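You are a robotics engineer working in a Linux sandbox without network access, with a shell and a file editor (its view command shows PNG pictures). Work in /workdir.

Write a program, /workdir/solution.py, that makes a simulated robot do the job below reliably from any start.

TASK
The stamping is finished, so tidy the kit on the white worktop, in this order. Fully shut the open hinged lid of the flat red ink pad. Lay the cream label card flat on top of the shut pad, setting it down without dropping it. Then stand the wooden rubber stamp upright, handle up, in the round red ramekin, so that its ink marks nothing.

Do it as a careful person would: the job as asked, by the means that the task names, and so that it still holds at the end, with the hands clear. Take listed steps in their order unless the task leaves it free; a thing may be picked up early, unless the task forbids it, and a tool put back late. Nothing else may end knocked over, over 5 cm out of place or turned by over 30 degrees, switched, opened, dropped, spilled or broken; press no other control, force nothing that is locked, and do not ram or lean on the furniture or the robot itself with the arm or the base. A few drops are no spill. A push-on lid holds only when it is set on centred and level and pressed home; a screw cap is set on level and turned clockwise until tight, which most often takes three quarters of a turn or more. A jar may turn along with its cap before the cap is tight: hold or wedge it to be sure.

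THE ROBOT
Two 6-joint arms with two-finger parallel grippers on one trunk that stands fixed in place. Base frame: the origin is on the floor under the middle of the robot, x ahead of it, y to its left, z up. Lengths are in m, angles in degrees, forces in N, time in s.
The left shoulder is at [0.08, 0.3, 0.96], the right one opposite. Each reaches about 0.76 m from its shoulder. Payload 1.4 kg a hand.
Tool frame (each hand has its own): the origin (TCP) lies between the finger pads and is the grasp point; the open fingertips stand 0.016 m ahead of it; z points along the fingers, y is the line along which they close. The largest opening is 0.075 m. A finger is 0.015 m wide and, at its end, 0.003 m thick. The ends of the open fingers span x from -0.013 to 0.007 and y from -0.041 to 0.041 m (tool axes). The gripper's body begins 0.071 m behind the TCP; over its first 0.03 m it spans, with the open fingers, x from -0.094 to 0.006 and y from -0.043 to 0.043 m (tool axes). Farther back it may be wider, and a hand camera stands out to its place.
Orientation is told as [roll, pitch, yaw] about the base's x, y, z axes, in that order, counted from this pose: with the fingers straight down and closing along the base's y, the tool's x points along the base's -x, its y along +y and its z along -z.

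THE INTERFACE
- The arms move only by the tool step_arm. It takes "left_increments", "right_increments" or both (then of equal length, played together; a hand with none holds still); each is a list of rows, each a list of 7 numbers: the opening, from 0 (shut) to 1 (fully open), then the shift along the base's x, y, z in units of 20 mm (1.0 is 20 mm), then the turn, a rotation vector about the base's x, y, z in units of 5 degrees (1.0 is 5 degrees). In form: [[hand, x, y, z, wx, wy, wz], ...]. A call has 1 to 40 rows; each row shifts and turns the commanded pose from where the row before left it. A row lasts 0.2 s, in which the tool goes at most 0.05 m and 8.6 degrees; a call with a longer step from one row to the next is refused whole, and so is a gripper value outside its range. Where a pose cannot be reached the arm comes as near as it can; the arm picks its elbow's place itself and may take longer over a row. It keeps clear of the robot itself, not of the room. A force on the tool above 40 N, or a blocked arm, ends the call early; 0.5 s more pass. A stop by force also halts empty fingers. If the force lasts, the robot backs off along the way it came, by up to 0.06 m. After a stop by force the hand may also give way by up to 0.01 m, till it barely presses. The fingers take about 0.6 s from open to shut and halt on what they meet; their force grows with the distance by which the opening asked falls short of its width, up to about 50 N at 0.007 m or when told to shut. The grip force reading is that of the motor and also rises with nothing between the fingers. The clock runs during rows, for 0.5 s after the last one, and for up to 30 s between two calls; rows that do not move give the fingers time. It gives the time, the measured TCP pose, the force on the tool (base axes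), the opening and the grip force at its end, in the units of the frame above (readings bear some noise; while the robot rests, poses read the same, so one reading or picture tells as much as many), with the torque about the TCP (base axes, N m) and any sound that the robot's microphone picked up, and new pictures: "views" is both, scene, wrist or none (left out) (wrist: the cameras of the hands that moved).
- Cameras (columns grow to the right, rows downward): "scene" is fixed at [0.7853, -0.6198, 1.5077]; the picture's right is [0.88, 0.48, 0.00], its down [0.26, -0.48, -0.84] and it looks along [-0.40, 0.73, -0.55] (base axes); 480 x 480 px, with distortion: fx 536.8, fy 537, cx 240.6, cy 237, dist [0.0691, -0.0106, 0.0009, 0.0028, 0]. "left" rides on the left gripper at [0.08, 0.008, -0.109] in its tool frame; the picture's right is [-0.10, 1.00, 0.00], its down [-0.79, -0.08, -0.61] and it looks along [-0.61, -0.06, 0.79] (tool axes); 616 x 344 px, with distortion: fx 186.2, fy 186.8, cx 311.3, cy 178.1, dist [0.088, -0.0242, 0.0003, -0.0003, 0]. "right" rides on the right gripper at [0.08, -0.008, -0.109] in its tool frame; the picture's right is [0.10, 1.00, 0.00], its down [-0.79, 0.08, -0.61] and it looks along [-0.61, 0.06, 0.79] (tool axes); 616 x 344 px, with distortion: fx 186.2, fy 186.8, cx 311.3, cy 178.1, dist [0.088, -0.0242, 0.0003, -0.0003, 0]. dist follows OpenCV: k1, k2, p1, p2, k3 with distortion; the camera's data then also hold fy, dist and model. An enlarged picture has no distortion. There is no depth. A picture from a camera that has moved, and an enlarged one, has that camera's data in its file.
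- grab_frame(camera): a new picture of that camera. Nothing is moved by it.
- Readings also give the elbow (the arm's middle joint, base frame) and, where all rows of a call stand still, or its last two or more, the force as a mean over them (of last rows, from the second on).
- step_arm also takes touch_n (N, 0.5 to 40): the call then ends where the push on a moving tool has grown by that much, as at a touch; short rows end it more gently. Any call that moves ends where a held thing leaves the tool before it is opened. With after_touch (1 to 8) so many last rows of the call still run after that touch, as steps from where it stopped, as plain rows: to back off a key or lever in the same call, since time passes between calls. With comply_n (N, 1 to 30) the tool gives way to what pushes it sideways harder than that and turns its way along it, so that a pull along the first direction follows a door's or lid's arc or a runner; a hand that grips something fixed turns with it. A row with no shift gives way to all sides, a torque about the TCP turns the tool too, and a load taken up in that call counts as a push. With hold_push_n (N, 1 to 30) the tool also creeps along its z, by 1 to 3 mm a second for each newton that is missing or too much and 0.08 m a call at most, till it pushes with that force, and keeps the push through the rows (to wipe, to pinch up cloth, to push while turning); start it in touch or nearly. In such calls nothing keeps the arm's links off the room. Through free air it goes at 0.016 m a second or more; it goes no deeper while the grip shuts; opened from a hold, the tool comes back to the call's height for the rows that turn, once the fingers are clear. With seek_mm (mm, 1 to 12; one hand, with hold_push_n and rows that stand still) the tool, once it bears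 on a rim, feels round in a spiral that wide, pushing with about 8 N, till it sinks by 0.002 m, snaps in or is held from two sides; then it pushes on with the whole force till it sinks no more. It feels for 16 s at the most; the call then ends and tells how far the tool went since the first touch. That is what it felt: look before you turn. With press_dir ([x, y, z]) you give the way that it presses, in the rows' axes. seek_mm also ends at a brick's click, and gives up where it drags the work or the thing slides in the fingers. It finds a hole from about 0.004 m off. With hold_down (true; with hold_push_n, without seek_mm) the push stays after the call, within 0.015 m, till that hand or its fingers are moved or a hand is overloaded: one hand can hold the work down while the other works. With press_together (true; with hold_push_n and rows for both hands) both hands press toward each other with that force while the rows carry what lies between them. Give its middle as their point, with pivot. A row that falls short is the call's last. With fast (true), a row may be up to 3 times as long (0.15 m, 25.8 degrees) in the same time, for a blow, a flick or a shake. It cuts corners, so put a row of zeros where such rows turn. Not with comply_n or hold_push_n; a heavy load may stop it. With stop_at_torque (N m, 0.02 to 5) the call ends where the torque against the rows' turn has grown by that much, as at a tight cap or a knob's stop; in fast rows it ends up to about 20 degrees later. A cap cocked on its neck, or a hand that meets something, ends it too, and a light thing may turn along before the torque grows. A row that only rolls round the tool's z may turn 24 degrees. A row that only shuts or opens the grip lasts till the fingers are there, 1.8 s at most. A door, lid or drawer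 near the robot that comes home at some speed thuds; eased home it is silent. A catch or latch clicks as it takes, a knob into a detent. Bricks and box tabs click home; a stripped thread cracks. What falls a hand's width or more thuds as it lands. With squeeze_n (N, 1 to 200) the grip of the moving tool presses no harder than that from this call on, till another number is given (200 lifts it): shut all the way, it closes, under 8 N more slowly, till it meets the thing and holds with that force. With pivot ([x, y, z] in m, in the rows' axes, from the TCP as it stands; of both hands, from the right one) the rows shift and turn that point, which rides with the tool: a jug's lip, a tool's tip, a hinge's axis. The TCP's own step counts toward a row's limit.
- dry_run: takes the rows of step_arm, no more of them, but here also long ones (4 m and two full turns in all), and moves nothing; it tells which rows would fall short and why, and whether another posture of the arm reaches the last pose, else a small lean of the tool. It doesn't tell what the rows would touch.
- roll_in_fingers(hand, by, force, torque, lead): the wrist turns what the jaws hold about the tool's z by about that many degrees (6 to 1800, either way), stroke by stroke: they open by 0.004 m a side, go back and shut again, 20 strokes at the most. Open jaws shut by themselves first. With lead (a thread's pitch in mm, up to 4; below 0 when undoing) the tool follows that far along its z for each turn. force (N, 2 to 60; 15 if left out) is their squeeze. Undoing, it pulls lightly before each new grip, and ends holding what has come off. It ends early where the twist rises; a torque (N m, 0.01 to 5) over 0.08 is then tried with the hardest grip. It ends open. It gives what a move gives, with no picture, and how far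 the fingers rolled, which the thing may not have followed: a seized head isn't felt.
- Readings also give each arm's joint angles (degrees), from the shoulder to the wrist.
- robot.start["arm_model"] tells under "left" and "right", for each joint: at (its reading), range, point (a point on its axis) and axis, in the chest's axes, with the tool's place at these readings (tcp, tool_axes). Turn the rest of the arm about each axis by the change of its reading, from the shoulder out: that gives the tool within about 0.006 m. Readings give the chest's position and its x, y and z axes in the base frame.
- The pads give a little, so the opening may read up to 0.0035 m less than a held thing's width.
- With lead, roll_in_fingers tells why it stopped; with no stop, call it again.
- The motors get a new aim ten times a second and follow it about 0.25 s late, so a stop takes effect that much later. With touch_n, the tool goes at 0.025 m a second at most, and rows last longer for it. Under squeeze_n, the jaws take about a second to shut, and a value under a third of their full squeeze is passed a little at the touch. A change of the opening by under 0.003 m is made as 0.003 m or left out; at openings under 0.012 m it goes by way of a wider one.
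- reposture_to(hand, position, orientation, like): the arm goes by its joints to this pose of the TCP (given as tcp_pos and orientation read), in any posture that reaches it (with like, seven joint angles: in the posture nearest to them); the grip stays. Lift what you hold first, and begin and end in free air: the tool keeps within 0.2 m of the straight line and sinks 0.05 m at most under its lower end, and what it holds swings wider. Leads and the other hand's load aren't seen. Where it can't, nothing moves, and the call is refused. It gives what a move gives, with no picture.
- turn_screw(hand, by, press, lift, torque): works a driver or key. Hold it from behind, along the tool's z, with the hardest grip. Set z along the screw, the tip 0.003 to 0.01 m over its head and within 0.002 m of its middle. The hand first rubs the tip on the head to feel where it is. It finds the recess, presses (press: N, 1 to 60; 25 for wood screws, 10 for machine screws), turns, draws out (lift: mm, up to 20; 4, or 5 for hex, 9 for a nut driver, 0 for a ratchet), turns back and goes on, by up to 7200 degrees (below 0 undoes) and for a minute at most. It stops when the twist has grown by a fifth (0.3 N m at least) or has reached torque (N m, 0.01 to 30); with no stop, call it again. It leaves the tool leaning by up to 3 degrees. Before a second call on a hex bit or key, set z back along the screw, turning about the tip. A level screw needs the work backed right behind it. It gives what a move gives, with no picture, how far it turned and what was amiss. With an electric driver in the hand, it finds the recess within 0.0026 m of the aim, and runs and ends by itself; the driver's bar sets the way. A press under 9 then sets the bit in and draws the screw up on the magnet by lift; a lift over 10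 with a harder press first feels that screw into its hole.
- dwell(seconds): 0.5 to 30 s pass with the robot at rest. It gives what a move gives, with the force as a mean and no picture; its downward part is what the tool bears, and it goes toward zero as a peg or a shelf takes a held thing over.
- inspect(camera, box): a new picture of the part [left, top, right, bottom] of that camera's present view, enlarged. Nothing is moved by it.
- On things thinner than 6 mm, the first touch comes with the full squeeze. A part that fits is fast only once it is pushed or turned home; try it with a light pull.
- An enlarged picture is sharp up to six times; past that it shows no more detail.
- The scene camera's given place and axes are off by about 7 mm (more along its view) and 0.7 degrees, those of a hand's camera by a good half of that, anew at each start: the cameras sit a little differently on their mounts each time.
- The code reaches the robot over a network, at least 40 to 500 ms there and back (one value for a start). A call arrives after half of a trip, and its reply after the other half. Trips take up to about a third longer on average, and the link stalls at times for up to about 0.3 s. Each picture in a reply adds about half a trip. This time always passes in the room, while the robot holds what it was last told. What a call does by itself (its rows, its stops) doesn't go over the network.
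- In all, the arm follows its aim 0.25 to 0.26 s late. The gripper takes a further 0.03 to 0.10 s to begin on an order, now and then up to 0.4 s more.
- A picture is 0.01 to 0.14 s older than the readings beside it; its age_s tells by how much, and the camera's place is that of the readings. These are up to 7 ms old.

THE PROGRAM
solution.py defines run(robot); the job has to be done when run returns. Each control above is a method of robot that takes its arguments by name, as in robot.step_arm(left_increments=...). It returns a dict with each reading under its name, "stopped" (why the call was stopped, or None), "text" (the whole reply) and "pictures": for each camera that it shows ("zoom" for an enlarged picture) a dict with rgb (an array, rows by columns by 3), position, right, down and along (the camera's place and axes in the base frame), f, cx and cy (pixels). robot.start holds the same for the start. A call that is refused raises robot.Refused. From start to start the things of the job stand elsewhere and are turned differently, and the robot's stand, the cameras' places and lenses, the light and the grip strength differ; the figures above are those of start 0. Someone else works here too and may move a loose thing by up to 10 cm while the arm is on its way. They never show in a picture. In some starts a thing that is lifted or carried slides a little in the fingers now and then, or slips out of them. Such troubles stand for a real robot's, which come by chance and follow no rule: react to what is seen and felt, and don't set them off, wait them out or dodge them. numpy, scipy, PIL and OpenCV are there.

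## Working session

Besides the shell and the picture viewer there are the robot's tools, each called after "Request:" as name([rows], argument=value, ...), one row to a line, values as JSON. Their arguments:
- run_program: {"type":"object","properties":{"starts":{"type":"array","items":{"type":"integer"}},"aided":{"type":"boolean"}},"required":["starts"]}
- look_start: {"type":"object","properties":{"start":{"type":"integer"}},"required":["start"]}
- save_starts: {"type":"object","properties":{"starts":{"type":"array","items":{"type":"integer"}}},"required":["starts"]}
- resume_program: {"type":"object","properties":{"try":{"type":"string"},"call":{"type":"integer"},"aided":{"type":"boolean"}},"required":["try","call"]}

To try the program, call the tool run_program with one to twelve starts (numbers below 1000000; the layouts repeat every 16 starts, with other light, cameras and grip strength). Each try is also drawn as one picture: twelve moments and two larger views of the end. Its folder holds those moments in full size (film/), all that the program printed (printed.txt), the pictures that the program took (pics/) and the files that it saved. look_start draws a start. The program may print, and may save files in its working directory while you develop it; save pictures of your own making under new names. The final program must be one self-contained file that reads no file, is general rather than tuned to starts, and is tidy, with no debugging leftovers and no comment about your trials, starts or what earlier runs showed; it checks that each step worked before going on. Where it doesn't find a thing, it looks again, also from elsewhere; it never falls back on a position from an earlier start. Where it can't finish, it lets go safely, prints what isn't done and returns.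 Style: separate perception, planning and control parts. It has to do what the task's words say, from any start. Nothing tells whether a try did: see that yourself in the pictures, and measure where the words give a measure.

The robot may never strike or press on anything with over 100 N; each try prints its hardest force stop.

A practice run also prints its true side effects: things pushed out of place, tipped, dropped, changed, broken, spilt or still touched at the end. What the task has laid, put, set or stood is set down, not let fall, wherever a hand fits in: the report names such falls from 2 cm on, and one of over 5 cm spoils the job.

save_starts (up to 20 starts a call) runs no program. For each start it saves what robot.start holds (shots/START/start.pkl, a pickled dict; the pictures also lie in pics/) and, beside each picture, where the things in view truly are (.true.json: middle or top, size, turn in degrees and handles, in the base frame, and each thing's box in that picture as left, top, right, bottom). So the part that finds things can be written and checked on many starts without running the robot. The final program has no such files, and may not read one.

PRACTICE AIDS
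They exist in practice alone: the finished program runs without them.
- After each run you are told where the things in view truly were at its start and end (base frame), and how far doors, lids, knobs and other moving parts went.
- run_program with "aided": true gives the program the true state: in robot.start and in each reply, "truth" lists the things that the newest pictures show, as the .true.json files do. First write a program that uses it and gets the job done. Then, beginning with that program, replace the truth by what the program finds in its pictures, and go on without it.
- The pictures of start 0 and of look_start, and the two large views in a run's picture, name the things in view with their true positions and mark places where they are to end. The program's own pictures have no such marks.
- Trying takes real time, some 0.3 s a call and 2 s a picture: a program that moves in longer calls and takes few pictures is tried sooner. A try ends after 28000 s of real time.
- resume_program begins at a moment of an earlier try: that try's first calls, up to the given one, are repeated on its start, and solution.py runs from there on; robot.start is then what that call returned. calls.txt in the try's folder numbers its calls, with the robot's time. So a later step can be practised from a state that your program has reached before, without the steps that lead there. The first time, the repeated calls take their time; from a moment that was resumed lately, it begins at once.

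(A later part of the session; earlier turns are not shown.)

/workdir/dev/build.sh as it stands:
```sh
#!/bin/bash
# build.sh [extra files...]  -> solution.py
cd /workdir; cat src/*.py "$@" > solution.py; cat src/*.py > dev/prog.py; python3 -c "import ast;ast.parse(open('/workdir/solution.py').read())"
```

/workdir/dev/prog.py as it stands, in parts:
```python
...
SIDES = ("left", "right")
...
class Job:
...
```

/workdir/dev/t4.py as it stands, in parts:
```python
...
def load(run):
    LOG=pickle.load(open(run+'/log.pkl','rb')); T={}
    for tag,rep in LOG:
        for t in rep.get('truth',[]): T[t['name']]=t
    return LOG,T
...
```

```bash
cd /workdir; cut -c1-215 runs/009_start5/log.txt | sed -e 's/ ra([^)]*)//; s/ st([^)]*)//' | head -120
```

```text
     1     2s l glide tip[281, 300, 89] err[-1.2, -0.3, -0.6] w75.1 T pa(526,176,0,y-142,t0) ca(553,48,0,y146,t0) lid92.2
     2     4s r glide tip[283, -298, 89] err[0.7, -0.2, 0.1] w75.1 T pa(526,176,0,y-142,t0) ca(553,48,0,y146,t0) lid92.2
     3     6s l travel tip[319, 309, 259] err[-1.9, 0.6, 0.5] w75.1 T pa(526,176,0,y-142,t0) ca(553,48,0,y146,t0) lid92.2
     4     9s r travel tip[309, -195, 262] err[-1.3, -1.0, 2.8] w75.1 T pa(526,176,0,y-142,t0) ca(553,48,0,y146,t0) lid92.2
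  v005 sc saw p-sce want prsce moved  E pa(521,170,-0,y-142,t0) ca(550,41,0,y146,t0) lid92.1 e375
  v006 le saw prsc- want prsce moved s E pa(536,175,0,y-142,t0) ca(565,46,-0,y146,t0) lid92.6 e391
  v007 ri saw prsc- want prsce moved s E pa(532,177,0,y-142,t0) ca(559,48,-0,y146,t0) lid91.9 e385
     8    15s l travel tip[349, 267, 195] err[0.2, -1.2, -2.0] w75.1 T pa(526,176,0,y-142,t0) ca(553,48,0,y146,t0) lid92.2
  v009 le saw prsc- want prsce moved s E pa(532,179,0,y-142,t0) ca(560,49,-0,y146,t0) lid92.4 e386
    10    19s l travel tip[470, 135, 176] err[0.0, -0.2, -1.9] w75.1 T pa(526,176,0,y-142,t0) ca(553,48,0,y146,t0) lid92.2
  v011 le saw p--ce want prsce moved s E pa(529,177,0,y-142,t0) ca(557,49,-0,y146,t0) lid92.1 e382
== tip_lid 11
    12    24s l travel tip[555, 121, 130] err[-0.1, -0.7, 0.6] w0.0 T pa(526,176,0,y-142,t0) ca(553,48,0,y146,t0) lid92.2
  v013 sc saw p-sce want p moved  E pa(528,177,0,y-142,t0) ca(556,49,-0,y146,t0) lid91.9 e381
    14    26s l glide tip[575, 116, 88] err[-0.2, -1.0, 1.0] w0.0 T pa(526,176,0,y-142,t0) ca(553,48,0,y146,t0) lid92.2
    15    32s l glide tip[522, 185, 47] err[-0.7, 0.1, -2.9] w0.0 T pa(526,176,0,y-142,t0) ca(553,48,0,y146,t0) lid3.6
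    16    33s l glide tip[522, 184, 76] err[-0.2, -0.4, -3.3] w0.0 T pa(526,176,0,y-142,t0) ca(553,48,0,y146,t0) lid3.6
  v017 le saw p-sc- want p moved  E pa(530,179,-0,y-143,t0) ca(556,46,0,y146,t0) lid3.2 e381
== press_lid 17
    18    35s l travel tip[519, 192, 74] err[-0.3, -1.5, 1.6] w0.0 T pa(526,176,0,y-142,t0) ca(553,48,0,y146,t0) lid3.6
  v019 le saw p-sc- want p moved  E pa(530,178,-0,y-143,t0) ca(555,46,0,y146,t0) lid3.2 e380
    20    37s l glide tip[518, 193, 29] err[-0.4, -0.4, 2.2] w0.0 T pa(527,176,0,y-143,t0) ca(553,48,0,y146,t0) lid3.6
    20    37s l settle tip[518, 193, 29] err[-0.4, -0.4, 2.2] w0.0 T pa(527,176,0,y-143,t0) ca(553,48,0,y146,t0) lid3.6
    21    38s l glide tip[521, 192, 28] err[2.4, -1.2, 7.9] w0.0 T pa(530,175,0,y-143,t0) ca(553,48,0,y146,t0) lid3.2
      !! 22 click None
    22    40s l press tip[521, 193, 24] err[2.2, -0.8, 4.1] w0.0 T pa(531,175,0,y-143,t0) ca(553,48,0,y146,t0) lid-0.0
    23    42s l glide tip[520, 193, 70] err[-0.3, -0.0, -4.2] w0.0 T pa(531,175,0,y-143,t0) ca(553,48,0,y146,t0) lid-0.0
  v024 le saw p-sc- want p moved  E pa(534,176,-0,y-143,t0) ca(555,46,0,y146,t0) lid-0.2 e379
== drag_card 24
    25    45s l travel tip[562, 45, 50] err[-0.4, -0.3, -0.3] w0.0 T pa(531,174,0,y-143,t0) ca(624,72,0,y144,t0) lid0.0
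  v026 le saw ---c- want c moved c E pa(534,176,-0,y-143,t0) ca(624,68,0,y143,t0) lid-0.2 e379
  v028 le saw ---c- want c moved  E pa(534,176,-0,y-143,t0) ca(623,68,0,y143,t0) lid-0.2 e379
    29    52s l travel tip[629, 68, 50] err[-1.8, -0.4, 0.4] w0.0 T pa(531,174,0,y-143,t0) ca(624,72,0,y144,t0) lid-0.0
  v030 le saw ---c- want c moved  E pa(533,176,-0,y-143,t0) ca(623,70,0,y144,t0) lid-0.2 e379
    31    54s l glide tip[632, 71, 9] err[1.6, 0.7, -1.3] w0.0 T pa(532,173,0,y-143,t0) ca(626,72,0,y144,t0) lid-0.0
    31    54s l settle tip[632, 71, 9] err[1.6, 0.7, -1.3] w0.0 T pa(532,173,0,y-143,t0) ca(626,72,0,y144,t0) lid-0.0
    32    56s l glide tip[636, 69, 8] err[4.6, -0.7, 6.1] w0.0 T pa(532,173,0,y-143,t0) ca(629,70,0,y144,t0) lid-0.0
    33    57s l press tip[635, 69, 6] err[3.7, -1.0, 4.2] w0.0 T pa(532,173,0,y-143,t0) ca(629,70,0,y144,t0) lid-0.0
    36    66s l slide tip[401, -6, 10] err[10.3, 3.4, 8.0] w0.0 T pa(533,172,0,y-143,t0) ca(415,6,0,y150,t0) lid0.0
    37    69s l glide tip[403, -5, 58] err[1.6, 1.4, -1.7] w0.0 T pa(533,172,0,y-143,t0) ca(415,7,0,y151,t0) lid0.0
  v038 le saw ---c- want c moved  E pa(533,176,-0,y-143,t0) ca(413,2,0,y151,t0) lid-0.2 e379
== drag_card 38
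    39    72s l travel tip[422, 3, 49] err[0.9, 0.2, -1.1] w0.0 T pa(533,171,0,y-143,t0) ca(415,7,0,y151,t0) lid0.0
  v040 le saw p--c- want c moved  E pa(531,176,-1,y-143,t0) ca(412,5,0,y151,t0) lid-0.5 e377
    41    75s l glide tip[420, 6, 10] err[-0.2, 0.3, -0.6] w0.0 T pa(533,171,0,y-143,t0) ca(415,7,0,y151,t0) lid-0.0
    41    75s l settle tip[420, 6, 10] err[-0.2, 0.3, -0.6] w0.0 T pa(533,171,0,y-143,t0) ca(415,7,0,y151,t0) lid-0.0
    42    76s l glide tip[424, 3, 9] err[2.8, -2.6, 6.7] w0.0 T pa(533,171,0,y-143,t0) ca(417,6,0,y151,t0) lid0.0
    43    77s l press tip[423, 3, 8] err[2.3, -2.6, 5.8] w0.0 T pa(533,171,0,y-143,t0) ca(417,6,0,y151,t0) lid0.0
    46    81s l slide tip[399, 2, 9] err[12.0, -2.4, 6.8] w0.0 T pa(534,170,0,y-143,t0) ca(397,8,0,y154,t0) lid0.0
    47    84s l glide tip[399, 4, 56] err[0.6, 1.4, -3.2] w0.0 T pa(534,170,0,y-143,t0) ca(397,9,0,y154,t0) lid0.0
  v048 le saw p--c- want c moved  E pa(531,176,-1,y-142,t0) ca(392,8,0,y155,t0) lid-0.6 e376
== carry_card 48
    49    88s l travel tip[351, 29, 90] err[0.3, -0.9, -2.8] w62.1 T pa(534,169,0,y-143,t0) ca(397,9,0,y154,t0) lid0.0
  v050 le saw ---c- want c moved  E pa(530,176,-1,y-142,t0) ca(391,8,0,y155,t0) lid-0.6 e375
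    51    91s l glide tip[356, 29, 21] err[1.1, 0.2, -3.4] w62.1 T pa(535,169,0,y-143,t0) ca(397,9,0,y154,t0) lid0.0
    52    92s l glide tip[370, 20, 24] err[0.8, -0.9, -0.5] w62.1 T pa(535,169,0,y-143,t0) ca(397,9,0,y154,t0) lid0.0
    52    92s l settle tip[370, 20, 24] err[0.8, -0.9, -0.5] w62.1 T pa(535,169,0,y-143,t0) ca(397,9,0,y154,t0) lid0.0
    53    94s l glide tip[375, 18, 24] err[-1.4, 1.2, -0.6] w62.1 T pa(535,169,0,y-143,t0) ca(397,9,0,y154,t0) lid-0.0
    58   100s l settle tip[376, 17, 24] err[-0.9, 0.5, -0.6] w62.1 T pa(535,168,0,y-143,t0) ca(397,9,0,y154,t0) lid0.0
    59   103s l grip tip[369, 20, 5] err[-8.4, 3.8, -17.3] w8.1 T pa(536,168,0,y-143,t0) ca(396,8,0,y155,t3) lid0.0
    60   105s l glide tip[398, 3, 62] err[4.2, -2.7, 2.0] w0.9 T pa(536,168,0,y-143,t0) ca(425,-8,34,y154,t20) lid0.0
    61   108s l glide tip[484, 144, 59] err[5.4, -1.9, -0.7] w0.9 T pa(536,167,0,y-143,t0) ca(512,158,30,y-146,t22) lid-0.0
  v062 le saw p-sc- want p moved p E pa(539,172,-1,y-145,t0) ca(506,157,47,y-146,t21) lid-1.8 e374
  v064 le saw p-s-- want p moved  E pa(540,173,-1,y-145,t0) ca(507,158,47,y-146,t21) lid-1.8 e375
  v065 sc saw p--ce want c moved p E pa(530,162,-1,y-143,t0) ca(508,157,47,y-146,t21) lid-7.2 e375
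  v066 ri saw ----- want c moved p E pa(530,162,-1,y-143,t0) ca(508,157,47,y-146,t21) lid-7.2 e375
    67   115s l glide tip[486, 131, 57] err[6.1, -0.5, -1.8] w0.9 T pa(536,166,0,y-143,t0) ca(511,148,29,y-144,t22) lid0.0
  v068 le saw --sc- want p moved  E pa(531,162,-1,y-143,t0) ca(507,146,46,y-144,t22) lid-7.2 e375
  v069 sc saw p-sc- want p moved p E pa(531,160,-1,y-143,t0) ca(508,146,46,y-144,t22) lid-8.8 e375
  v071 le saw --sc- want p moved  E pa(531,160,-1,y-143,t0) ca(508,146,46,y-145,t22) lid-8.9 e375
  v072 sc saw p-sc- want p moved p E pa(531,159,-1,y-143,t0) ca(508,146,46,y-145,t22) lid-9.5 e376
  v074 le saw --sc- want p moved  E pa(531,159,-1,y-143,t0) ca(508,146,46,y-145,t22) lid-9.5 e376
  v075 sc saw p-sc- want p moved p E pa(531,159,-1,y-144,t1) ca(508,145,46,y-145,t22) lid-9.4 e376
  v077 le saw --sc- want p moved  E pa(531,159,-1,y-144,t1) ca(508,145,47,y-145,t22) lid-9.4 e376
  v078 sc saw p-sc- want p moved p E pa(532,158,-1,y-144,t1) ca(508,145,47,y-145,t22) lid-9.3 e376
  v080 le saw --sc- want p moved  E pa(532,158,-1,y-144,t1) ca(508,145,47,y-145,t22) lid-9.3 e376
  v081 sc saw p-sc- want p moved p E pa(532,158,-1,y-144,t1) ca(509,145,47,y-145,t22) lid-9.4 e376
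  v083 le saw --s-- want p moved  E pa(532,158,-1,y-144,t1) ca(509,145,47,y-145,t22) lid-9.4 e376
  v084 sc saw p-sc- want p moved p E pa(533,157,-1,y-144,t1) ca(509,145,47,y-145,t22) lid-9.5 e376
  v086 le saw --sc- want p moved  E pa(533,157,-1,y-144,t1) ca(509,145,47,y-145,t22) lid-9.5 e376
  v087 sc saw p-sc- want p moved p E pa(533,157,-1,y-144,t1) ca(509,144,47,y-145,t22) lid-9.3 e377
  v089 le saw --sc- want p moved  E pa(533,157,-1,y-144,t1) ca(509,145,47,y-145,t22) lid-9.3 e377
  v090 sc saw p-sc- want p moved  E pa(533,157,-1,y-144,t1) ca(509,144,47,y-145,t22) lid-9.2 e377
  v091 sc saw p--ce want c moved  E pa(533,157,-1,y-144,t1) ca(509,144,47,y-145,t22) lid-9.3 e377
  v092 ri saw ----- want c moved  E pa(533,157,-1,y-144,t1) ca(509,144,47,y-145,t22) lid-9.3 e377
    93   144s l glide tip[492, 125, 52] err[6.8, 0.7, -0.1] w0.9 T pa(538,164,0,y-143,t0) ca(512,142,25,y-145,t22) lid-0.0
    97   149s l settle tip[485, 125, 54] err[0.6, -0.4, 1.3] w0.9 T pa(539,163,0,y-143,t0) ca(506,141,27,y-144,t21) lid0.0
    98   150s l glide tip[485, 125, 50] err[-0.3, 0.3, 5.3] w0.9 T pa(539,163,0,y-143,t0) ca(506,141,24,y-145,t20) lid-0.0
    99   151s l settle tip[486, 125, 45] err[0.5, -0.1, 0.2] w0.9 T pa(539,163,0,y-143,t0) ca(506,141,19,y-145,t21) lid0.0
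   100   154s l lower_from_pinch tip[492, 130, 44] err[-2.0, 0.1, -1.1] w60.0 T pa(539,163,0,y-143,t0) ca(509,141,18,y-146,t1) lid0.0
   101   158s l glide tip[462, 112, 110] err[0.9, -0.4, -3.7] w60.0 T pa(539,163,0,y-143,t0) ca(509,140,18,y-147,t0) lid0.0
  v102 le saw ---c- want cp moved  E pa(533,157,-1,y-144,t1) ca(506,138,20,y-147,t0) lid-9.3 e377
  v103 sc saw p--ce want cp moved p E pa(534,156,-1,y-144,t1) ca(508,138,20,y-147,t0) lid-9.4 e377
  v105 le saw p--c- want cp moved p E pa(557,167,-2,y-145,t1) ca(508,137,20,y-147,t0) lid-7.3 e377
  v107 le saw p-sc- want cp moved p E pa(552,162,-2,y-144,t1) ca(509,137,20,y-147,t0) lid-7.2 e378
  v109 le saw --sc- want cp moved  E pa(552,163,-2,y-144,t1) ca(509,137,20,y-147,t0) lid-7.2 e378
  v110 sc saw p--ce want cp moved p E pa(539,159,-2,y-144,t1) ca(509,137,20,y-147,t0) lid-9.2 e378
  v112 le saw ---c- want cp moved  E pa(539,159,-2,y-144,t1) ca(509,137,20,y-147,t0) lid-9.2 e378
  v113 sc saw p--ce want cp moved p E pa(535,156,-1,y-144,t1) ca(509,137,20,y-147,t0) lid-8.7 e378
  v115 le saw --sc- want cp moved  E pa(534,156,-1,y-144,t1) ca(509,137,20,y-147,t0) lid-8.7 e378
  v116 sc saw p--ce want cp moved  E pa(535,156,-1,y-144,t1) ca(510,136,20,y-147,t0) lid-8.7 e378
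== drag_card 116
   117   179s l travel tip[518, 141, 69] err[2.0, -1.8, -1.8] w0.0 T pa(539,163,0,y-143,t0) ca(511,137,18,y-147,t0) lid0.0
  v118 le saw p-sc- want cp moved p E pa(540,161,-1,y-143,t1) ca(509,136,20,y-147,t0) lid-7.4 e377
  v120 le saw --sc- want cp moved  E pa(540,161,-1,y-143,t1) ca(509,136,20,y-147,t0) lid-7.4 e377
  v121 sc saw p--c- want cp moved p E pa(534,156,-1,y-144,t1) ca(509,136,20,y-147,t0) lid-8.7 e377
  v123 le saw p-sc- want cp moved p E pa(539,161,-1,y-143,t1) ca(509,136,20,y-147,t0) lid-7.4 e377
  v125 le saw p-sc- want cp moved p E pa(542,164,-1,y-143,t2) ca(509,136,20,y-147,t0) lid-7.5 e377
  v127 le saw --sc- want cp moved  E pa(542,164,-1,y-143,t2) ca(509,135,20,y-147,t0) lid-7.5 e377
  v128 sc saw p--c- want cp moved p E pa(534,156,-1,y-144,t2) ca(509,135,20,y-147,t0) lid-8.7 e377
  v130 le saw p-sc- want cp moved p E pa(538,161,-0,y-143,t2) ca(508,136,19,y-147,t0) lid-7.5 e376
  v132 le saw p-sc- want cp moved p E pa(541,165,-0,y-143,t2) ca(508,136,19,y-147,t0) lid-7.6 e376
  v134 le saw --sc- want cp moved  E pa(541,164,-0,y-143,t2) ca(508,135,19,y-147,t0) lid-7.6 e376
  v135 sc saw p--c- want cp moved p E pa(534,157,-0,y-144,t2) ca(509,135,19,y-147,t1) lid-8.8 e376
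  v137 le saw p-sc- want cp moved p E pa(537,162,0,y-143,t2) ca(508,136,19,y-147,t1) lid-7.5 e376
  v139 le saw p-sc- want cp moved p E pa(540,165,0,y-143,t2) ca(508,136,19,y-147,t1) lid-7.7 e376
   141   213s l travel tip[319, 309, 259] err[-1.8, 0.2, 0.1] w74.8 T pa(539,163,0,y-143,t0) ca(511,137,18,y-147,t0) lid0.0
```

View /workdir/runs/009_start5/film.png

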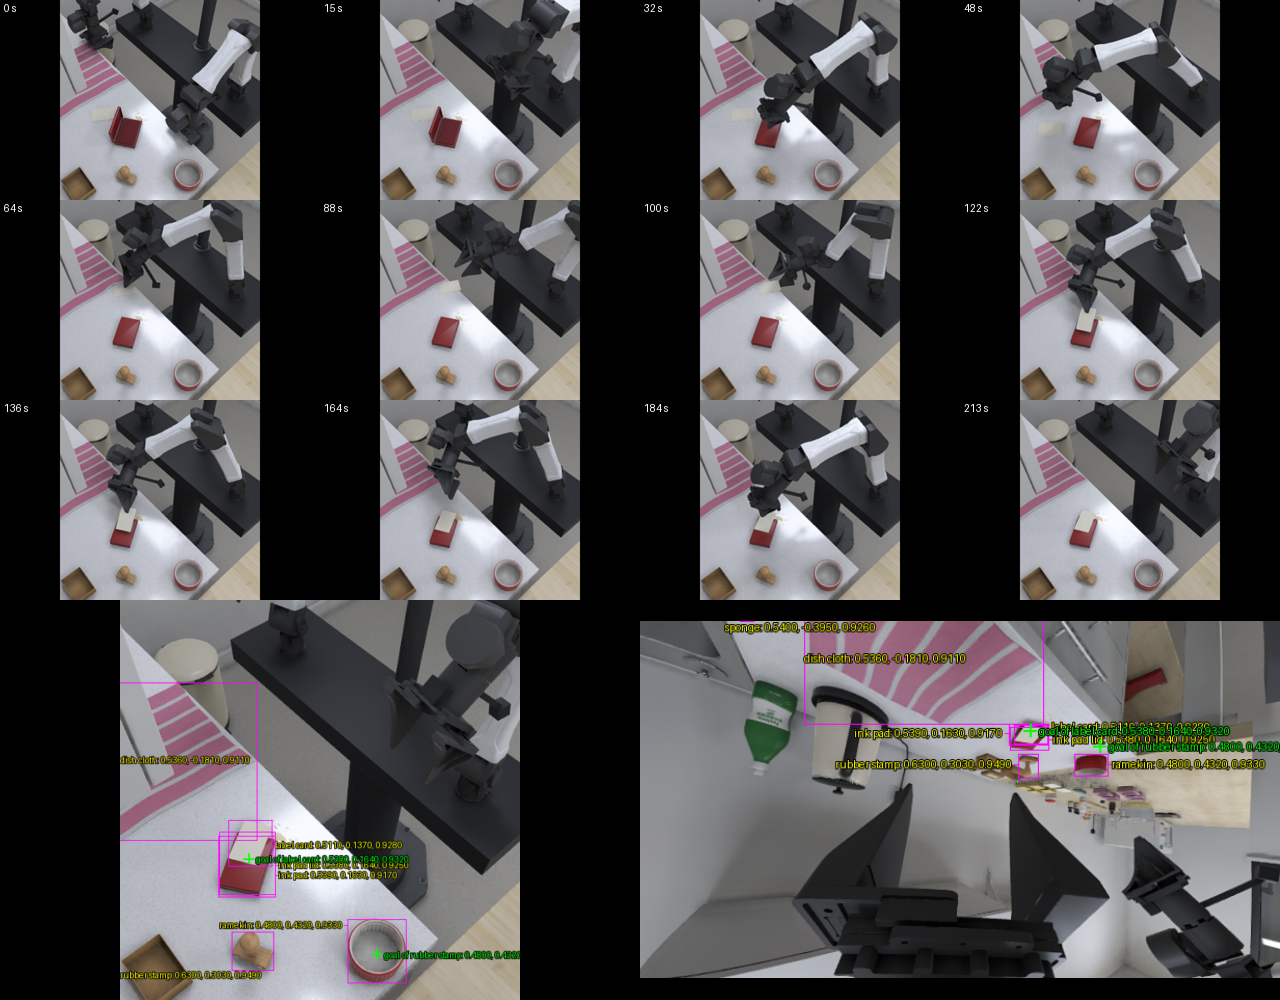

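```bash
cd /workdir; cat > dev/lg.sh <<'E'
#!/bin/bash
# lg.sh run [drop-pattern things] : compact log
sed -E "s/ (${2:-ra|st})\([^)]*\)//g; s/ +/ /g; s/, /,/g" /workdir/runs/$1/log.txt | awk '{ if ($4=="settle" && $1==last) next; last=$1; print }'
E
chmod +x dev/lg.sh; dev/lg.sh 009_start7 | grep -v '^ v' | sed -n '7,62p' | cut -c1-150
```

```text
== tip_lid 11
 12 24s l travel tip[605,38,123] err[-1.7,-0.6,-0.1] w0.0 T pa(544,27,0,y-88,t0) ca(430,76,0,y-2,t0) lid92.2
 15 28s l glide tip[625,28,88] err[-2.2,-0.2,1.9] w0.0 T pa(544,27,0,y-88,t0) ca(430,76,0,y-2,t0) lid92.2
 16 33s l glide tip[539,26,44] err[-0.7,0.1,-4.6] w0.0 T pa(543,28,0,y-88,t0) ca(430,76,0,y-2,t0) lid3.6
 17 35s l glide tip[540,26,74] err[0.4,-0.1,-4.7] w0.0 T pa(543,28,0,y-88,t0) ca(430,76,0,y-2,t0) lid3.6
== press_lid 18
 19 38s l travel tip[532,31,75] err[0.3,0.9,2.0] w0.0 T pa(543,28,0,y-88,t0) ca(430,76,0,y-2,t0) lid3.6
 21 40s l glide tip[531,30,30] err[-0.4,0.3,2.6] w0.0 T pa(543,28,0,y-88,t0) ca(430,76,0,y-2,t0) lid3.6
 22 42s l glide tip[536,27,29] err[4.5,-2.6,8.6] w0.0 T pa(548,25,0,y-88,t0) ca(430,76,0,y-2,t0) lid2.8
 23 43s l press tip[535,27,28] err[3.5,-2.7,6.9] w0.0 T pa(548,25,0,y-88,t0) ca(430,76,0,y-2,t0) lid2.3
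 !! 24 click None
 24 45s l press tip[534,29,24] err[2.3,-1.5,3.7] w0.0 T pa(547,26,0,y-88,t0) ca(430,76,0,y-2,t0) lid-0.0
 25 47s l glide tip[534,29,77] err[0.0,0.3,2.3] w0.0 T pa(546,27,0,y-88,t0) ca(430,76,0,y-2,t0) lid0.0
== drag_card 26
 27 51s l travel tip[441,79,48] err[0.0,1.1,-1.7] w0.0 T pa(546,27,0,y-88,t0) ca(430,76,0,y-2,t0) lid0.0
 29 53s l glide tip[440,79,10] err[-1.3,0.6,0.2] w0.0 T pa(546,27,0,y-88,t0) ca(430,76,0,y-2,t0) lid-0.0
 30 55s l glide tip[443,77,7] err[1.1,-0.8,5.2] w0.0 T pa(547,27,0,y-88,t0) ca(432,75,0,y-2,t0) lid0.0
 31 56s l press tip[443,78,7] err[1.2,-0.7,4.4] w0.0 T pa(547,27,0,y-88,t0) ca(432,75,0,y-2,t0) lid0.0
 33 60s l slide tip[400,79,7] err[8.3,-0.3,5.0] w0.0 T pa(547,27,0,y-88,t0) ca(397,78,0,y-2,t0) lid-0.0
 34 62s l glide tip[400,79,57] err[-0.4,-0.0,-0.1] w0.0 T pa(547,27,0,y-88,t0) ca(395,78,0,y-2,t0) lid0.0
== drag_card 35
 36 64s l travel tip[405,80,50] err[-0.9,-0.3,0.1] w0.0 T pa(547,27,0,y-88,t0) ca(395,78,0,y-2,t0) lid-0.0
 38 67s l glide tip[406,81,10] err[-0.6,1.1,0.1] w0.0 T pa(547,27,0,y-88,t0) ca(395,78,0,y-2,t0) lid0.0
 39 69s l glide tip[408,80,7] err[1.5,-0.2,4.6] w0.0 T pa(547,27,0,y-88,t0) ca(397,77,0,y-2,t0) lid0.0
 40 70s l press tip[408,80,6] err[0.9,0.1,3.6] w0.0 T pa(547,27,0,y-88,t0) ca(397,77,0,y-2,t0) lid0.0
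 42 73s l slide tip[402,80,7] err[6.5,-0.7,4.3] w0.0 T pa(547,27,0,y-88,t0) ca(392,79,0,y-2,t0) lid0.0
 43 75s l glide tip[402,81,56] err[0.1,0.4,-1.1] w0.0 T pa(547,27,0,y-88,t0) ca(392,79,0,y-2,t0) lid-0.0
== carry_card 44
 45 80s l travel tip[350,51,97] err[-0.9,-3.8,-1.3] w61.4 T pa(547,27,0,y-88,t0) ca(392,79,0,y-2,t0) lid0.0
 47 83s l glide tip[354,58,28] err[-1.3,0.0,0.2] w61.4 T pa(547,27,0,y-88,t0) ca(392,79,0,y-2,t0) lid0.0
 48 84s l glide tip[368,67,24] err[-2.2,0.7,-3.7] w61.4 T pa(547,27,0,y-88,t0) ca(392,79,0,y-2,t0) lid-0.0
 49 86s l settle tip[370,67,27] err[-0.7,0.3,-0.5] w61.4 T pa(547,27,0,y-88,t0) ca(392,79,0,y-2,t0) lid0.0
 50 87s l glide tip[377,70,27] err[-0.5,-0.4,-1.1] w61.4 T pa(547,27,0,y-88,t0) ca(392,79,0,y-2,t0) lid0.0
 54 92s l settle tip[377,71,28] err[-0.2,0.1,-0.1] w61.4 T pa(547,27,0,y-88,t0) ca(393,80,0,y-2,t0) lid0.0
 55 95s l grip tip[379,71,32] err[1.2,0.6,3.6] w0.4 T pa(547,27,0,y-88,t0) ca(402,85,0,y-3,t19) lid0.0
 56 98s l glide tip[396,80,59] err[1.0,-0.9,-0.6] w0.4 T pa(547,27,0,y-88,t0) ca(418,92,26,y-3,t20) lid0.0
 57 101s l glide tip[509,81,63] err[0.4,0.8,3.1] w0.4 T pa(547,27,0,y-88,t0) ca(521,52,28,y-82,t21) lid-0.0
 63 108s l glide tip[513,82,64] err[0.4,0.7,2.6] w0.4 T pa(547,27,0,y-88,t0) ca(526,55,28,y-82,t20) lid0.0
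 64 110s l settle tip[514,81,62] err[1.3,-0.3,1.2] w0.4 T pa(547,27,0,y-88,t0) ca(527,55,27,y-82,t20) lid0.0
 65 111s l glide tip[513,82,53] err[0.7,0.3,0.0] w0.4 T pa(547,27,0,y-88,t0) ca(526,55,18,y-82,t20) lid0.0
 66 114s l lower_from_pinch tip[519,74,53] err[0.1,0.4,-0.2] w60.3 T pa(547,27,0,y-88,t0) ca(531,51,18,y-81,t3) lid-0.0
 67 118s l glide tip[499,101,123] err[2.2,0.1,-0.1] w60.3 T pa(547,27,0,y-88,t0) ca(537,51,18,y-81,t0) lid0.0
== drag_card 77
 78 137s l travel tip[554,42,71] err[-0.4,-0.6,2.4] w0.0 T pa(547,27,0,y-88,t0) ca(553,52,18,y-82,t0) lid0.0
 86 147s l glide tip[557,43,28] err[-0.6,0.2,-1.9] w0.0 T pa(547,27,0,y-88,t0) ca(554,52,18,y-82,t0) lid0.0
 87 148s l glide tip[560,41,25] err[2.2,-1.5,3.3] w0.0 T pa(547,26,0,y-88,t0) ca(555,51,18,y-82,t0) lid0.0
 88 150s l press tip[559,42,24] err[1.3,-0.1,2.3] w0.0 T pa(547,26,0,y-88,t0) ca(555,51,18,y-82,t0) lid0.0
 93 156s l slide tip[555,19,25] err[1.5,5.9,2.7] w0.0 T pa(544,11,0,y-88,t0) ca(552,34,18,y-82,t0) lid-0.0
 94 159s l glide tip[555,20,78] err[0.4,0.6,3.3] w0.0 T pa(544,11,0,y-88,t0) ca(552,34,18,y-81,t0) lid-0.0
 98 165s l travel tip[346,268,199] err[-1.1,-0.0,1.6] w0.0 T pa(544,11,0,y-88,t0) ca(552,34,18,y-81,t0) lid-0.0
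== drag_card 102
 103 175s l travel tip[558,28,71] err[-0.9,0.6,2.1] w0.0 T pa(544,11,0,y-88,t0) ca(552,34,18,y-81,t0) lid-0.0
 107 179s l glide tip[557,28,26] err[-0.1,-0.4,-3.7] w0.0 T pa(544,11,0,y-88,t0) ca(552,34,18,y-81,t0) lid-0.0
 108 180s l settle tip[556,28,28] err[-1.0,0.1,-1.5] w0.0 T pa(544,11,0,y-88,t0) ca(552,34,18,y-81,t0) lid-0.0
 109 182s l glide tip[561,25,26] err[3.3,-2.4,4.1] w0.0 T pa(546,9,0,y-88,t0) ca(554,33,18,y-81,t0) lid0.0
 110 184s l press tip[560,27,24] err[2.3,-1.2,3.0] w0.0 T pa(546,9,0,y-88,t0) ca(554,33,18,y-81,t0) lid0.0
```

```bash
cd /workdir
cat > dev/only_stamp.py <<'E'
def _skip(self): pass
def _fz(self):
    for side in SIDES: _P.inspect(camera=side,box=[230,120,390,210])
Job.shut_pad=_fz; Job.lay_card=_skip
E
dev/build.sh dev/hook.py dev/only_stamp.py
cat > dev/rd.py <<'E'
import pickle
def read(run):
    out=[]
    with open(f'/workdir/runs/{run}/log.pkl','rb') as f:
        while True:
            try: out.append(pickle.load(f))
            except EOFError: return out
E
cd dev; python3 - <<'E'
from rd import read
n=0
for k,kw,r in read('009_start7'):
    if k in('start','before'): continue
    n+=1
    if 65<=n<=86:
        print(n,k,r.get('time_s'),[(t['centre'],t['yaw'],t['tilt']) for t in r.get('truth',[]) if t['name'] in('label card',)])
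E
```

```text
65 step_arm 111.3 [([0.526, 0.055, 0.946], -82.0, 20)]
66 step_arm 114.0 [([0.531, 0.051, 0.931], -81.0, 3)]
67 step_arm 117.8 [([0.537, 0.051, 0.929], -81.0, 0)]
68 inspect None [([0.538, 0.051, 0.929], -81.0, 0)]
69 step_arm 120.8 [([0.542, 0.051, 0.928], -81.0, 0)]
70 inspect None [([0.542, 0.051, 0.928], -81.0, 0)]
71 step_arm 123.5 [([0.545, 0.051, 0.928], -81.0, 0)]
72 inspect None [([0.545, 0.051, 0.928], -81.0, 0)]
73 step_arm 126.6 [([0.548, 0.051, 0.928], -81.0, 0)]
74 inspect None [([0.548, 0.051, 0.928], -81.0, 0)]
75 step_arm 129.7 [([0.55, 0.052, 0.928], -82.0, 0)]
76 inspect None [([0.55, 0.052, 0.928], -82.0, 0)]
77 inspect None [([0.551, 0.052, 0.928], -82.0, 0)]
78 step_arm 136.7 [([0.553, 0.052, 0.928], -82.0, 0)]
79 inspect None [([0.553, 0.052, 0.928], -82.0, 0)]
80 inspect None [([0.553, 0.052, 0.928], -82.0, 0)]
81 inspect None [([0.553, 0.052, 0.928], -82.0, 0)]
82 step_arm 142.0 [([0.553, 0.052, 0.928], -82.0, 0)]
83 inspect None [([0.553, 0.052, 0.928], -82.0, 0)]
84 inspect None [([0.553, 0.052, 0.928], -82.0, 0)]
85 inspect None [([0.554, 0.052, 0.928], -82.0, 0)]
86 step_arm 146.6 [([0.554, 0.052, 0.928], -82.0, 0)]
```

Request:
run_program(starts=[2,8,14], aided=true)

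```text
start 2: the program ran to its end; ended at 84 s after 68 calls; force stops 0; side effects: none; picture: runs/010_start2/film.png
truly, at the start (base frame, m): ink pad lid middle [0.378, 0.134, 0.955], turned to 92.2 degrees (shut 0.0, open 180.0); label card middle [0.457, 0.034, 0.911], turned 84.0 degrees; ink pad middle [0.418, 0.147, 0.917], turned 108.0 degrees; rubber stamp middle [0.444, 0.368, 0.949], turned -107.0 degrees; ramekin middle [0.566, 0.29, 0.933], turned -158.0 degrees; sponge middle [0.49, -0.445, 0.926]; dish cloth middle [0.486, -0.231, 0.911], its own corners [[0.331, -0.072, 0.911], [0.328, -0.375, 0.911], [0.632, -0.383, 0.911], [0.634, -0.081, 0.911]], 100% lying open; kraft soap box middle [0.71, 0.33, 0.926], turned -90.0 degrees; top drawer middle [0.574, 0.067, 0.786], slid to 0.0 (shut 0.0, open 0.475); kraft soap box middle [0.71, 0.18, 0.926], turned -90.0 degrees
truly, at the end (base frame, m): ink pad lid middle [0.378, 0.134, 0.955], turned to 92.2 degrees (shut 0.0, open 180.0); label card middle [0.457, 0.034, 0.911], turned 84.0 degrees; ink pad middle [0.418, 0.147, 0.917], turned 108.0 degrees; rubber stamp middle [0.556, 0.29, 0.957], turned -118.0 degrees; ramekin middle [0.562, 0.287, 0.933], turned -158.0 degrees; dish cloth middle [0.486, -0.231, 0.911], its own corners [[0.331, -0.072, 0.911], [0.328, -0.375, 0.911], [0.632, -0.383, 0.911], [0.634, -0.081, 0.911]], 100% lying open; sponge middle [0.49, -0.445, 0.926]
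truly, parts that move: ink pad lid turns from 0 (shut) to 180 (open) degrees: 92.2 at the start, 92.2 to 92.2 on the way, 92.2 at the end; top drawer slides from 0 (shut) to 475 (open) mm: 0 at the start, 0 to 0 on the way, 0 at the end
Done: the pad is shut, the card lies on it and the stamp stands in the ramekin.
carry_stamp@13 calls 68 sim 84s real 86s

start 8: the program ran to its end; ended at 84 s after 54 calls; force stops 0; side effects: none; picture: runs/010_start8/film.png
truly, at the start (base frame, m): ink pad lid middle [0.602, 0.378, 0.955], turned to 92.2 degrees (shut 0.0, open 180.0); label card middle [0.461, 0.109, 0.911], turned 106.0 degrees; ink pad middle [0.592, 0.337, 0.917], turned -13.0 degrees; rubber stamp middle [0.368, 0.494, 0.949], turned 121.0 degrees; ramekin middle [0.479, 0.487, 0.933], turned 173.0 degrees; sponge middle [0.49, -0.345, 0.926]; top drawer middle [0.574, 0.167, 0.786], slid to 0.0 (shut 0.0, open 0.475); kraft soap box middle [0.71, 0.28, 0.926], turned -90.0 degrees; dish cloth middle [0.486, -0.131, 0.911], its own corners [[0.331, 0.028, 0.911], [0.328, -0.275, 0.911], [0.632, -0.283, 0.911], [0.634, 0.019, 0.911]], 100% lying open; kraft soap box middle [0.71, 0.43, 0.926], turned -90.0 degrees
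truly, at the end (base frame, m): ink pad lid middle [0.602, 0.378, 0.955], turned to 92.2 degrees (shut 0.0, open 180.0); label card middle [0.461, 0.109, 0.911], turned 106.0 degrees; ink pad middle [0.592, 0.337, 0.917], turned -13.0 degrees; rubber stamp middle [0.478, 0.486, 0.957], turned 113.0 degrees; ramekin middle [0.479, 0.487, 0.933], turned 173.0 degrees; dish cloth middle [0.486, -0.131, 0.911], its own corners [[0.331, 0.028, 0.911], [0.328, -0.275, 0.911], [0.632, -0.283, 0.911], [0.634, 0.019, 0.911]], 100% lying open; sponge middle [0.49, -0.345, 0.926]
truly, parts that move: ink pad lid turns from 0 (shut) to 180 (open) degrees: 92.2 at the start, 92.2 to 92.2 on the way, 92.2 at the end; top drawer slides from 0 (shut) to 475 (open) mm: 0 at the start, 0 to 0 on the way, 0 at the end; kettle switch turns from 0 (shut) to 14 (open) degrees: 0 at the start, 0 to 0 on the way, 0 at the end
Done: the pad is shut, the card lies on it and the stamp stands in the ramekin.
carry_stamp@13 calls 54 sim 83s real 79s

start 14: the program ran to its end; ended at 66 s after 54 calls; force stops 0; side effects: none; picture: runs/010_start14/film.png
truly, at the start (base frame, m): ink pad lid middle [0.608, 0.028, 0.955], turned to 92.2 degrees (shut 0.0, open 180.0); label card middle [0.541, -0.049, 0.911], turned -142.0 degrees; ink pad middle [0.611, 0.07, 0.917], turned 176.0 degrees; rubber stamp middle [0.481, 0.311, 0.949], turned 128.0 degrees; ramekin middle [0.593, 0.222, 0.933], turned -136.0 degrees; dish cloth middle [0.536, -0.281, 0.911], its own corners [[0.381, -0.122, 0.911], [0.378, -0.425, 0.911], [0.682, -0.433, 0.911], [0.684, -0.131, 0.911]], 100% lying open; sponge middle [0.54, -0.495, 0.926]; top drawer middle [0.624, 0.017,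 0.786], slid to 0.0 (shut 0.0, open 0.475)
truly, at the end (base frame, m): ink pad lid middle [0.608, 0.028, 0.955], turned to 92.2 degrees (shut 0.0, open 180.0); label card middle [0.541, -0.049, 0.911], turned -142.0 degrees; ink pad middle [0.611, 0.07, 0.917], turned 176.0 degrees; rubber stamp middle [0.585, 0.224, 0.957], turned 119.0 degrees; ramekin middle [0.589, 0.224, 0.933], turned -135.0 degrees; dish cloth middle [0.536, -0.281, 0.911], its own corners [[0.381, -0.122, 0.911], [0.378, -0.425, 0.911], [0.682, -0.433, 0.911], [0.684, -0.131, 0.911]], 100% lying open
truly, parts that move: ink pad lid turns from 0 (shut) to 180 (open) degrees: 92.2 at the start, 92.2 to 92.2 on the way, 92.2 at the end; top drawer slides from 0 (shut) to 475 (open) mm: 0 at the start, 0 to 0 on the way, 0 at the end; second drawer slides from 0 (shut) to 475 (open) mm: 0 at the start, 0 to 0 on the way, 0 at the end
Done: the pad is shut, the card lies on it and the stamp stands in the ramekin.
carry_stamp@13 calls 54 sim 66s real 67s
```

```bash
cd /workdir; dev/lg.sh 010_start14 'pa|ca' | sed -n '11,60p' | cut -c1-150 | sed 's/ lid.*//'; ls runs/010_start14/*.jpg | tr '\n' ' ' | sed 's/runs.010_start14.//g'; ls runs/010_start14/pics | head -12 | tr '\n' ' '
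```

```text
 v011 le saw p--ce want prsce moved s E ra(602,222,0,y-1,t0) st(487,311,-0,y126,t0)
== carry_stamp 13
 14 22s l travel tip[453,310,97] err[0.3,-1.2,-0.5] w74.9 T ra(593,222,0,y-136,t0) st(481,311,0,y128,t0)
 v015 le saw prsc- want s moved E ra(601,223,0,y-0,t0) st(488,313,-0,y128,t0)
 16 24s l glide tip[491,313,58] err[0.1,-0.3,-1.0] w74.9 T ra(593,222,0,y-136,t0) st(481,311,0,y128,t0)
 v017 le saw prsc- want s moved E ra(601,223,0,y0,t0) st(489,313,-0,y130,t0)
 18 25s l glide tip[500,313,50] err[0.0,-0.2,-1.1] w74.9 T ra(593,222,0,y-136,t0) st(481,311,0,y128,t0)
 v019 le saw prsc- want s moved E ra(601,223,1,y-0,t0) st(490,313,-1,y130,t0)
 20 27s l glide tip[501,314,50] err[-0.2,0.9,-0.9] w74.9 T ra(593,222,0,y-136,t0) st(481,311,0,y128,t0)
 21 28s l settle tip[502,313,50] err[0.8,-0.6,-0.1] w74.9 T ra(593,222,0,y-136,t0) st(481,311,0,y128,t0)
 22 29s l grip tip[502,313,50] err[0.9,-0.7,-0.1] w39.9 T ra(593,222,0,y-136,t0) st(481,311,0,y128,t0)
 23 31s l grip tip[502,313,51] err[1.0,-0.7,-0.0] w29.7 T ra(593,222,0,y-136,t0) st(481,310,0,y128,t0)
 24 34s l glide tip[502,311,113] err[-0.1,-1.6,-4.9] w29.7 T ra(593,222,0,y-136,t0) st(481,308,61,y128,t1)
 25 37s l glide tip[613,219,123] err[0.5,-0.7,-1.2] w29.7 T ra(593,222,0,y-136,t0) st(593,221,71,y118,t0)
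 26 38s l settle tip[613,220,123] err[-0.0,-0.0,-1.0] w29.7 T ra(593,222,0,y-136,t0) st(592,220,70,y118,t0)
 v027 le saw pr--- want r moved E ra(600,223,1,y-1,t0) st(603,221,69,y120,t0)
 28 40s l glide tip[612,220,98] err[-0.5,-0.7,-8.7] w29.7 T ra(593,222,0,y-136,t0) st(588,220,48,y118,t2)
 30 41s l settle tip[612,221,108] err[-0.2,0.5,0.7] w29.7 T ra(593,222,0,y-136,t0) st(589,221,58,y119,t0)
 v031 le saw pr--- want r moved E ra(600,223,1,y-2,t0) st(600,222,56,y120,t0)
 32 43s l glide tip[612,221,106] err[0.4,0.6,3.8] w29.7 T ra(593,222,0,y-136,t0) st(589,223,57,y119,t0)
 35 46s l settle tip[612,220,103] err[-0.4,-0.3,1.0] w29.7 T ra(593,222,0,y-136,t0) st(589,224,54,y119,t0)
 v036 le saw pr--- want r moved E ra(600,223,1,y-1,t0) st(600,224,52,y120,t0)
 37 47s l glide tip[612,221,81] err[0.3,0.2,-1.3] w29.7 T ra(593,222,0,y-136,t0) st(589,224,31,y119,t0)
 39 49s l settle tip[612,221,82] err[0.1,0.2,0.0] w29.7 T ra(593,222,0,y-136,t0) st(589,223,33,y119,t0)
 v040 le saw prs-- want r moved E ra(600,223,1,y-2,t0) st(603,223,29,y118,t1)
 41 51s l glide tip[612,221,68] err[1.0,-0.7,2.0] w29.7 T ra(593,222,0,y-136,t0) st(588,223,20,y119,t0)
 47 56s l settle tip[610,222,67] err[-0.6,0.1,0.5] w29.7 T ra(590,223,0,y-135,t0) st(586,224,17,y119,t1)
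 v048 le saw prs-- want r moved E ra(600,223,1,y-3,t0) st(601,223,14,y118,t0)
 49 58s l glide tip[611,222,62] err[0.5,0.6,3.1] w29.7 T ra(590,224,0,y-135,t0) st(586,224,12,y119,t1)
 50 59s l settle tip[610,222,59] err[-0.0,0.1,0.0] w29.7 T ra(589,224,0,y-135,t0) st(585,224,9,y119,t1)
 51 61s l grip tip[609,222,59] err[-0.8,0.6,0.1] w54.5 T ra(589,224,0,y-135,t0) st(585,224,8,y119,t0)
 52 63s l glide tip[565,228,119] err[-2.2,0.4,2.0] w54.5 T ra(589,224,0,y-135,t0) st(585,224,8,y119,t0)
 v053 le saw prs-- want sr moved E ra(599,223,1,y-3,t0) st(596,222,5,y117,t0)
 54 66s l travel tip[319,308,260] err[-0.1,-1.3,0.7] w74.6 T ra(589,224,0,y-135,t0) st(585,224,8,y119,t0)
v005.jpg v006.jpg v007.jpg v009.jpg v011.jpg v015.jpg v017.jpg v019.jpg v027.jpg v031.jpg v036.jpg v040.jpg v048.jpg v053.jpg 000_left.json 000_left.png 000_right.json 000_right.png 000_scene.json 000_scene.png 006_scene.json 006_scene.png 007_left.json 007_left.png 008_right.json 008_right.png 
```

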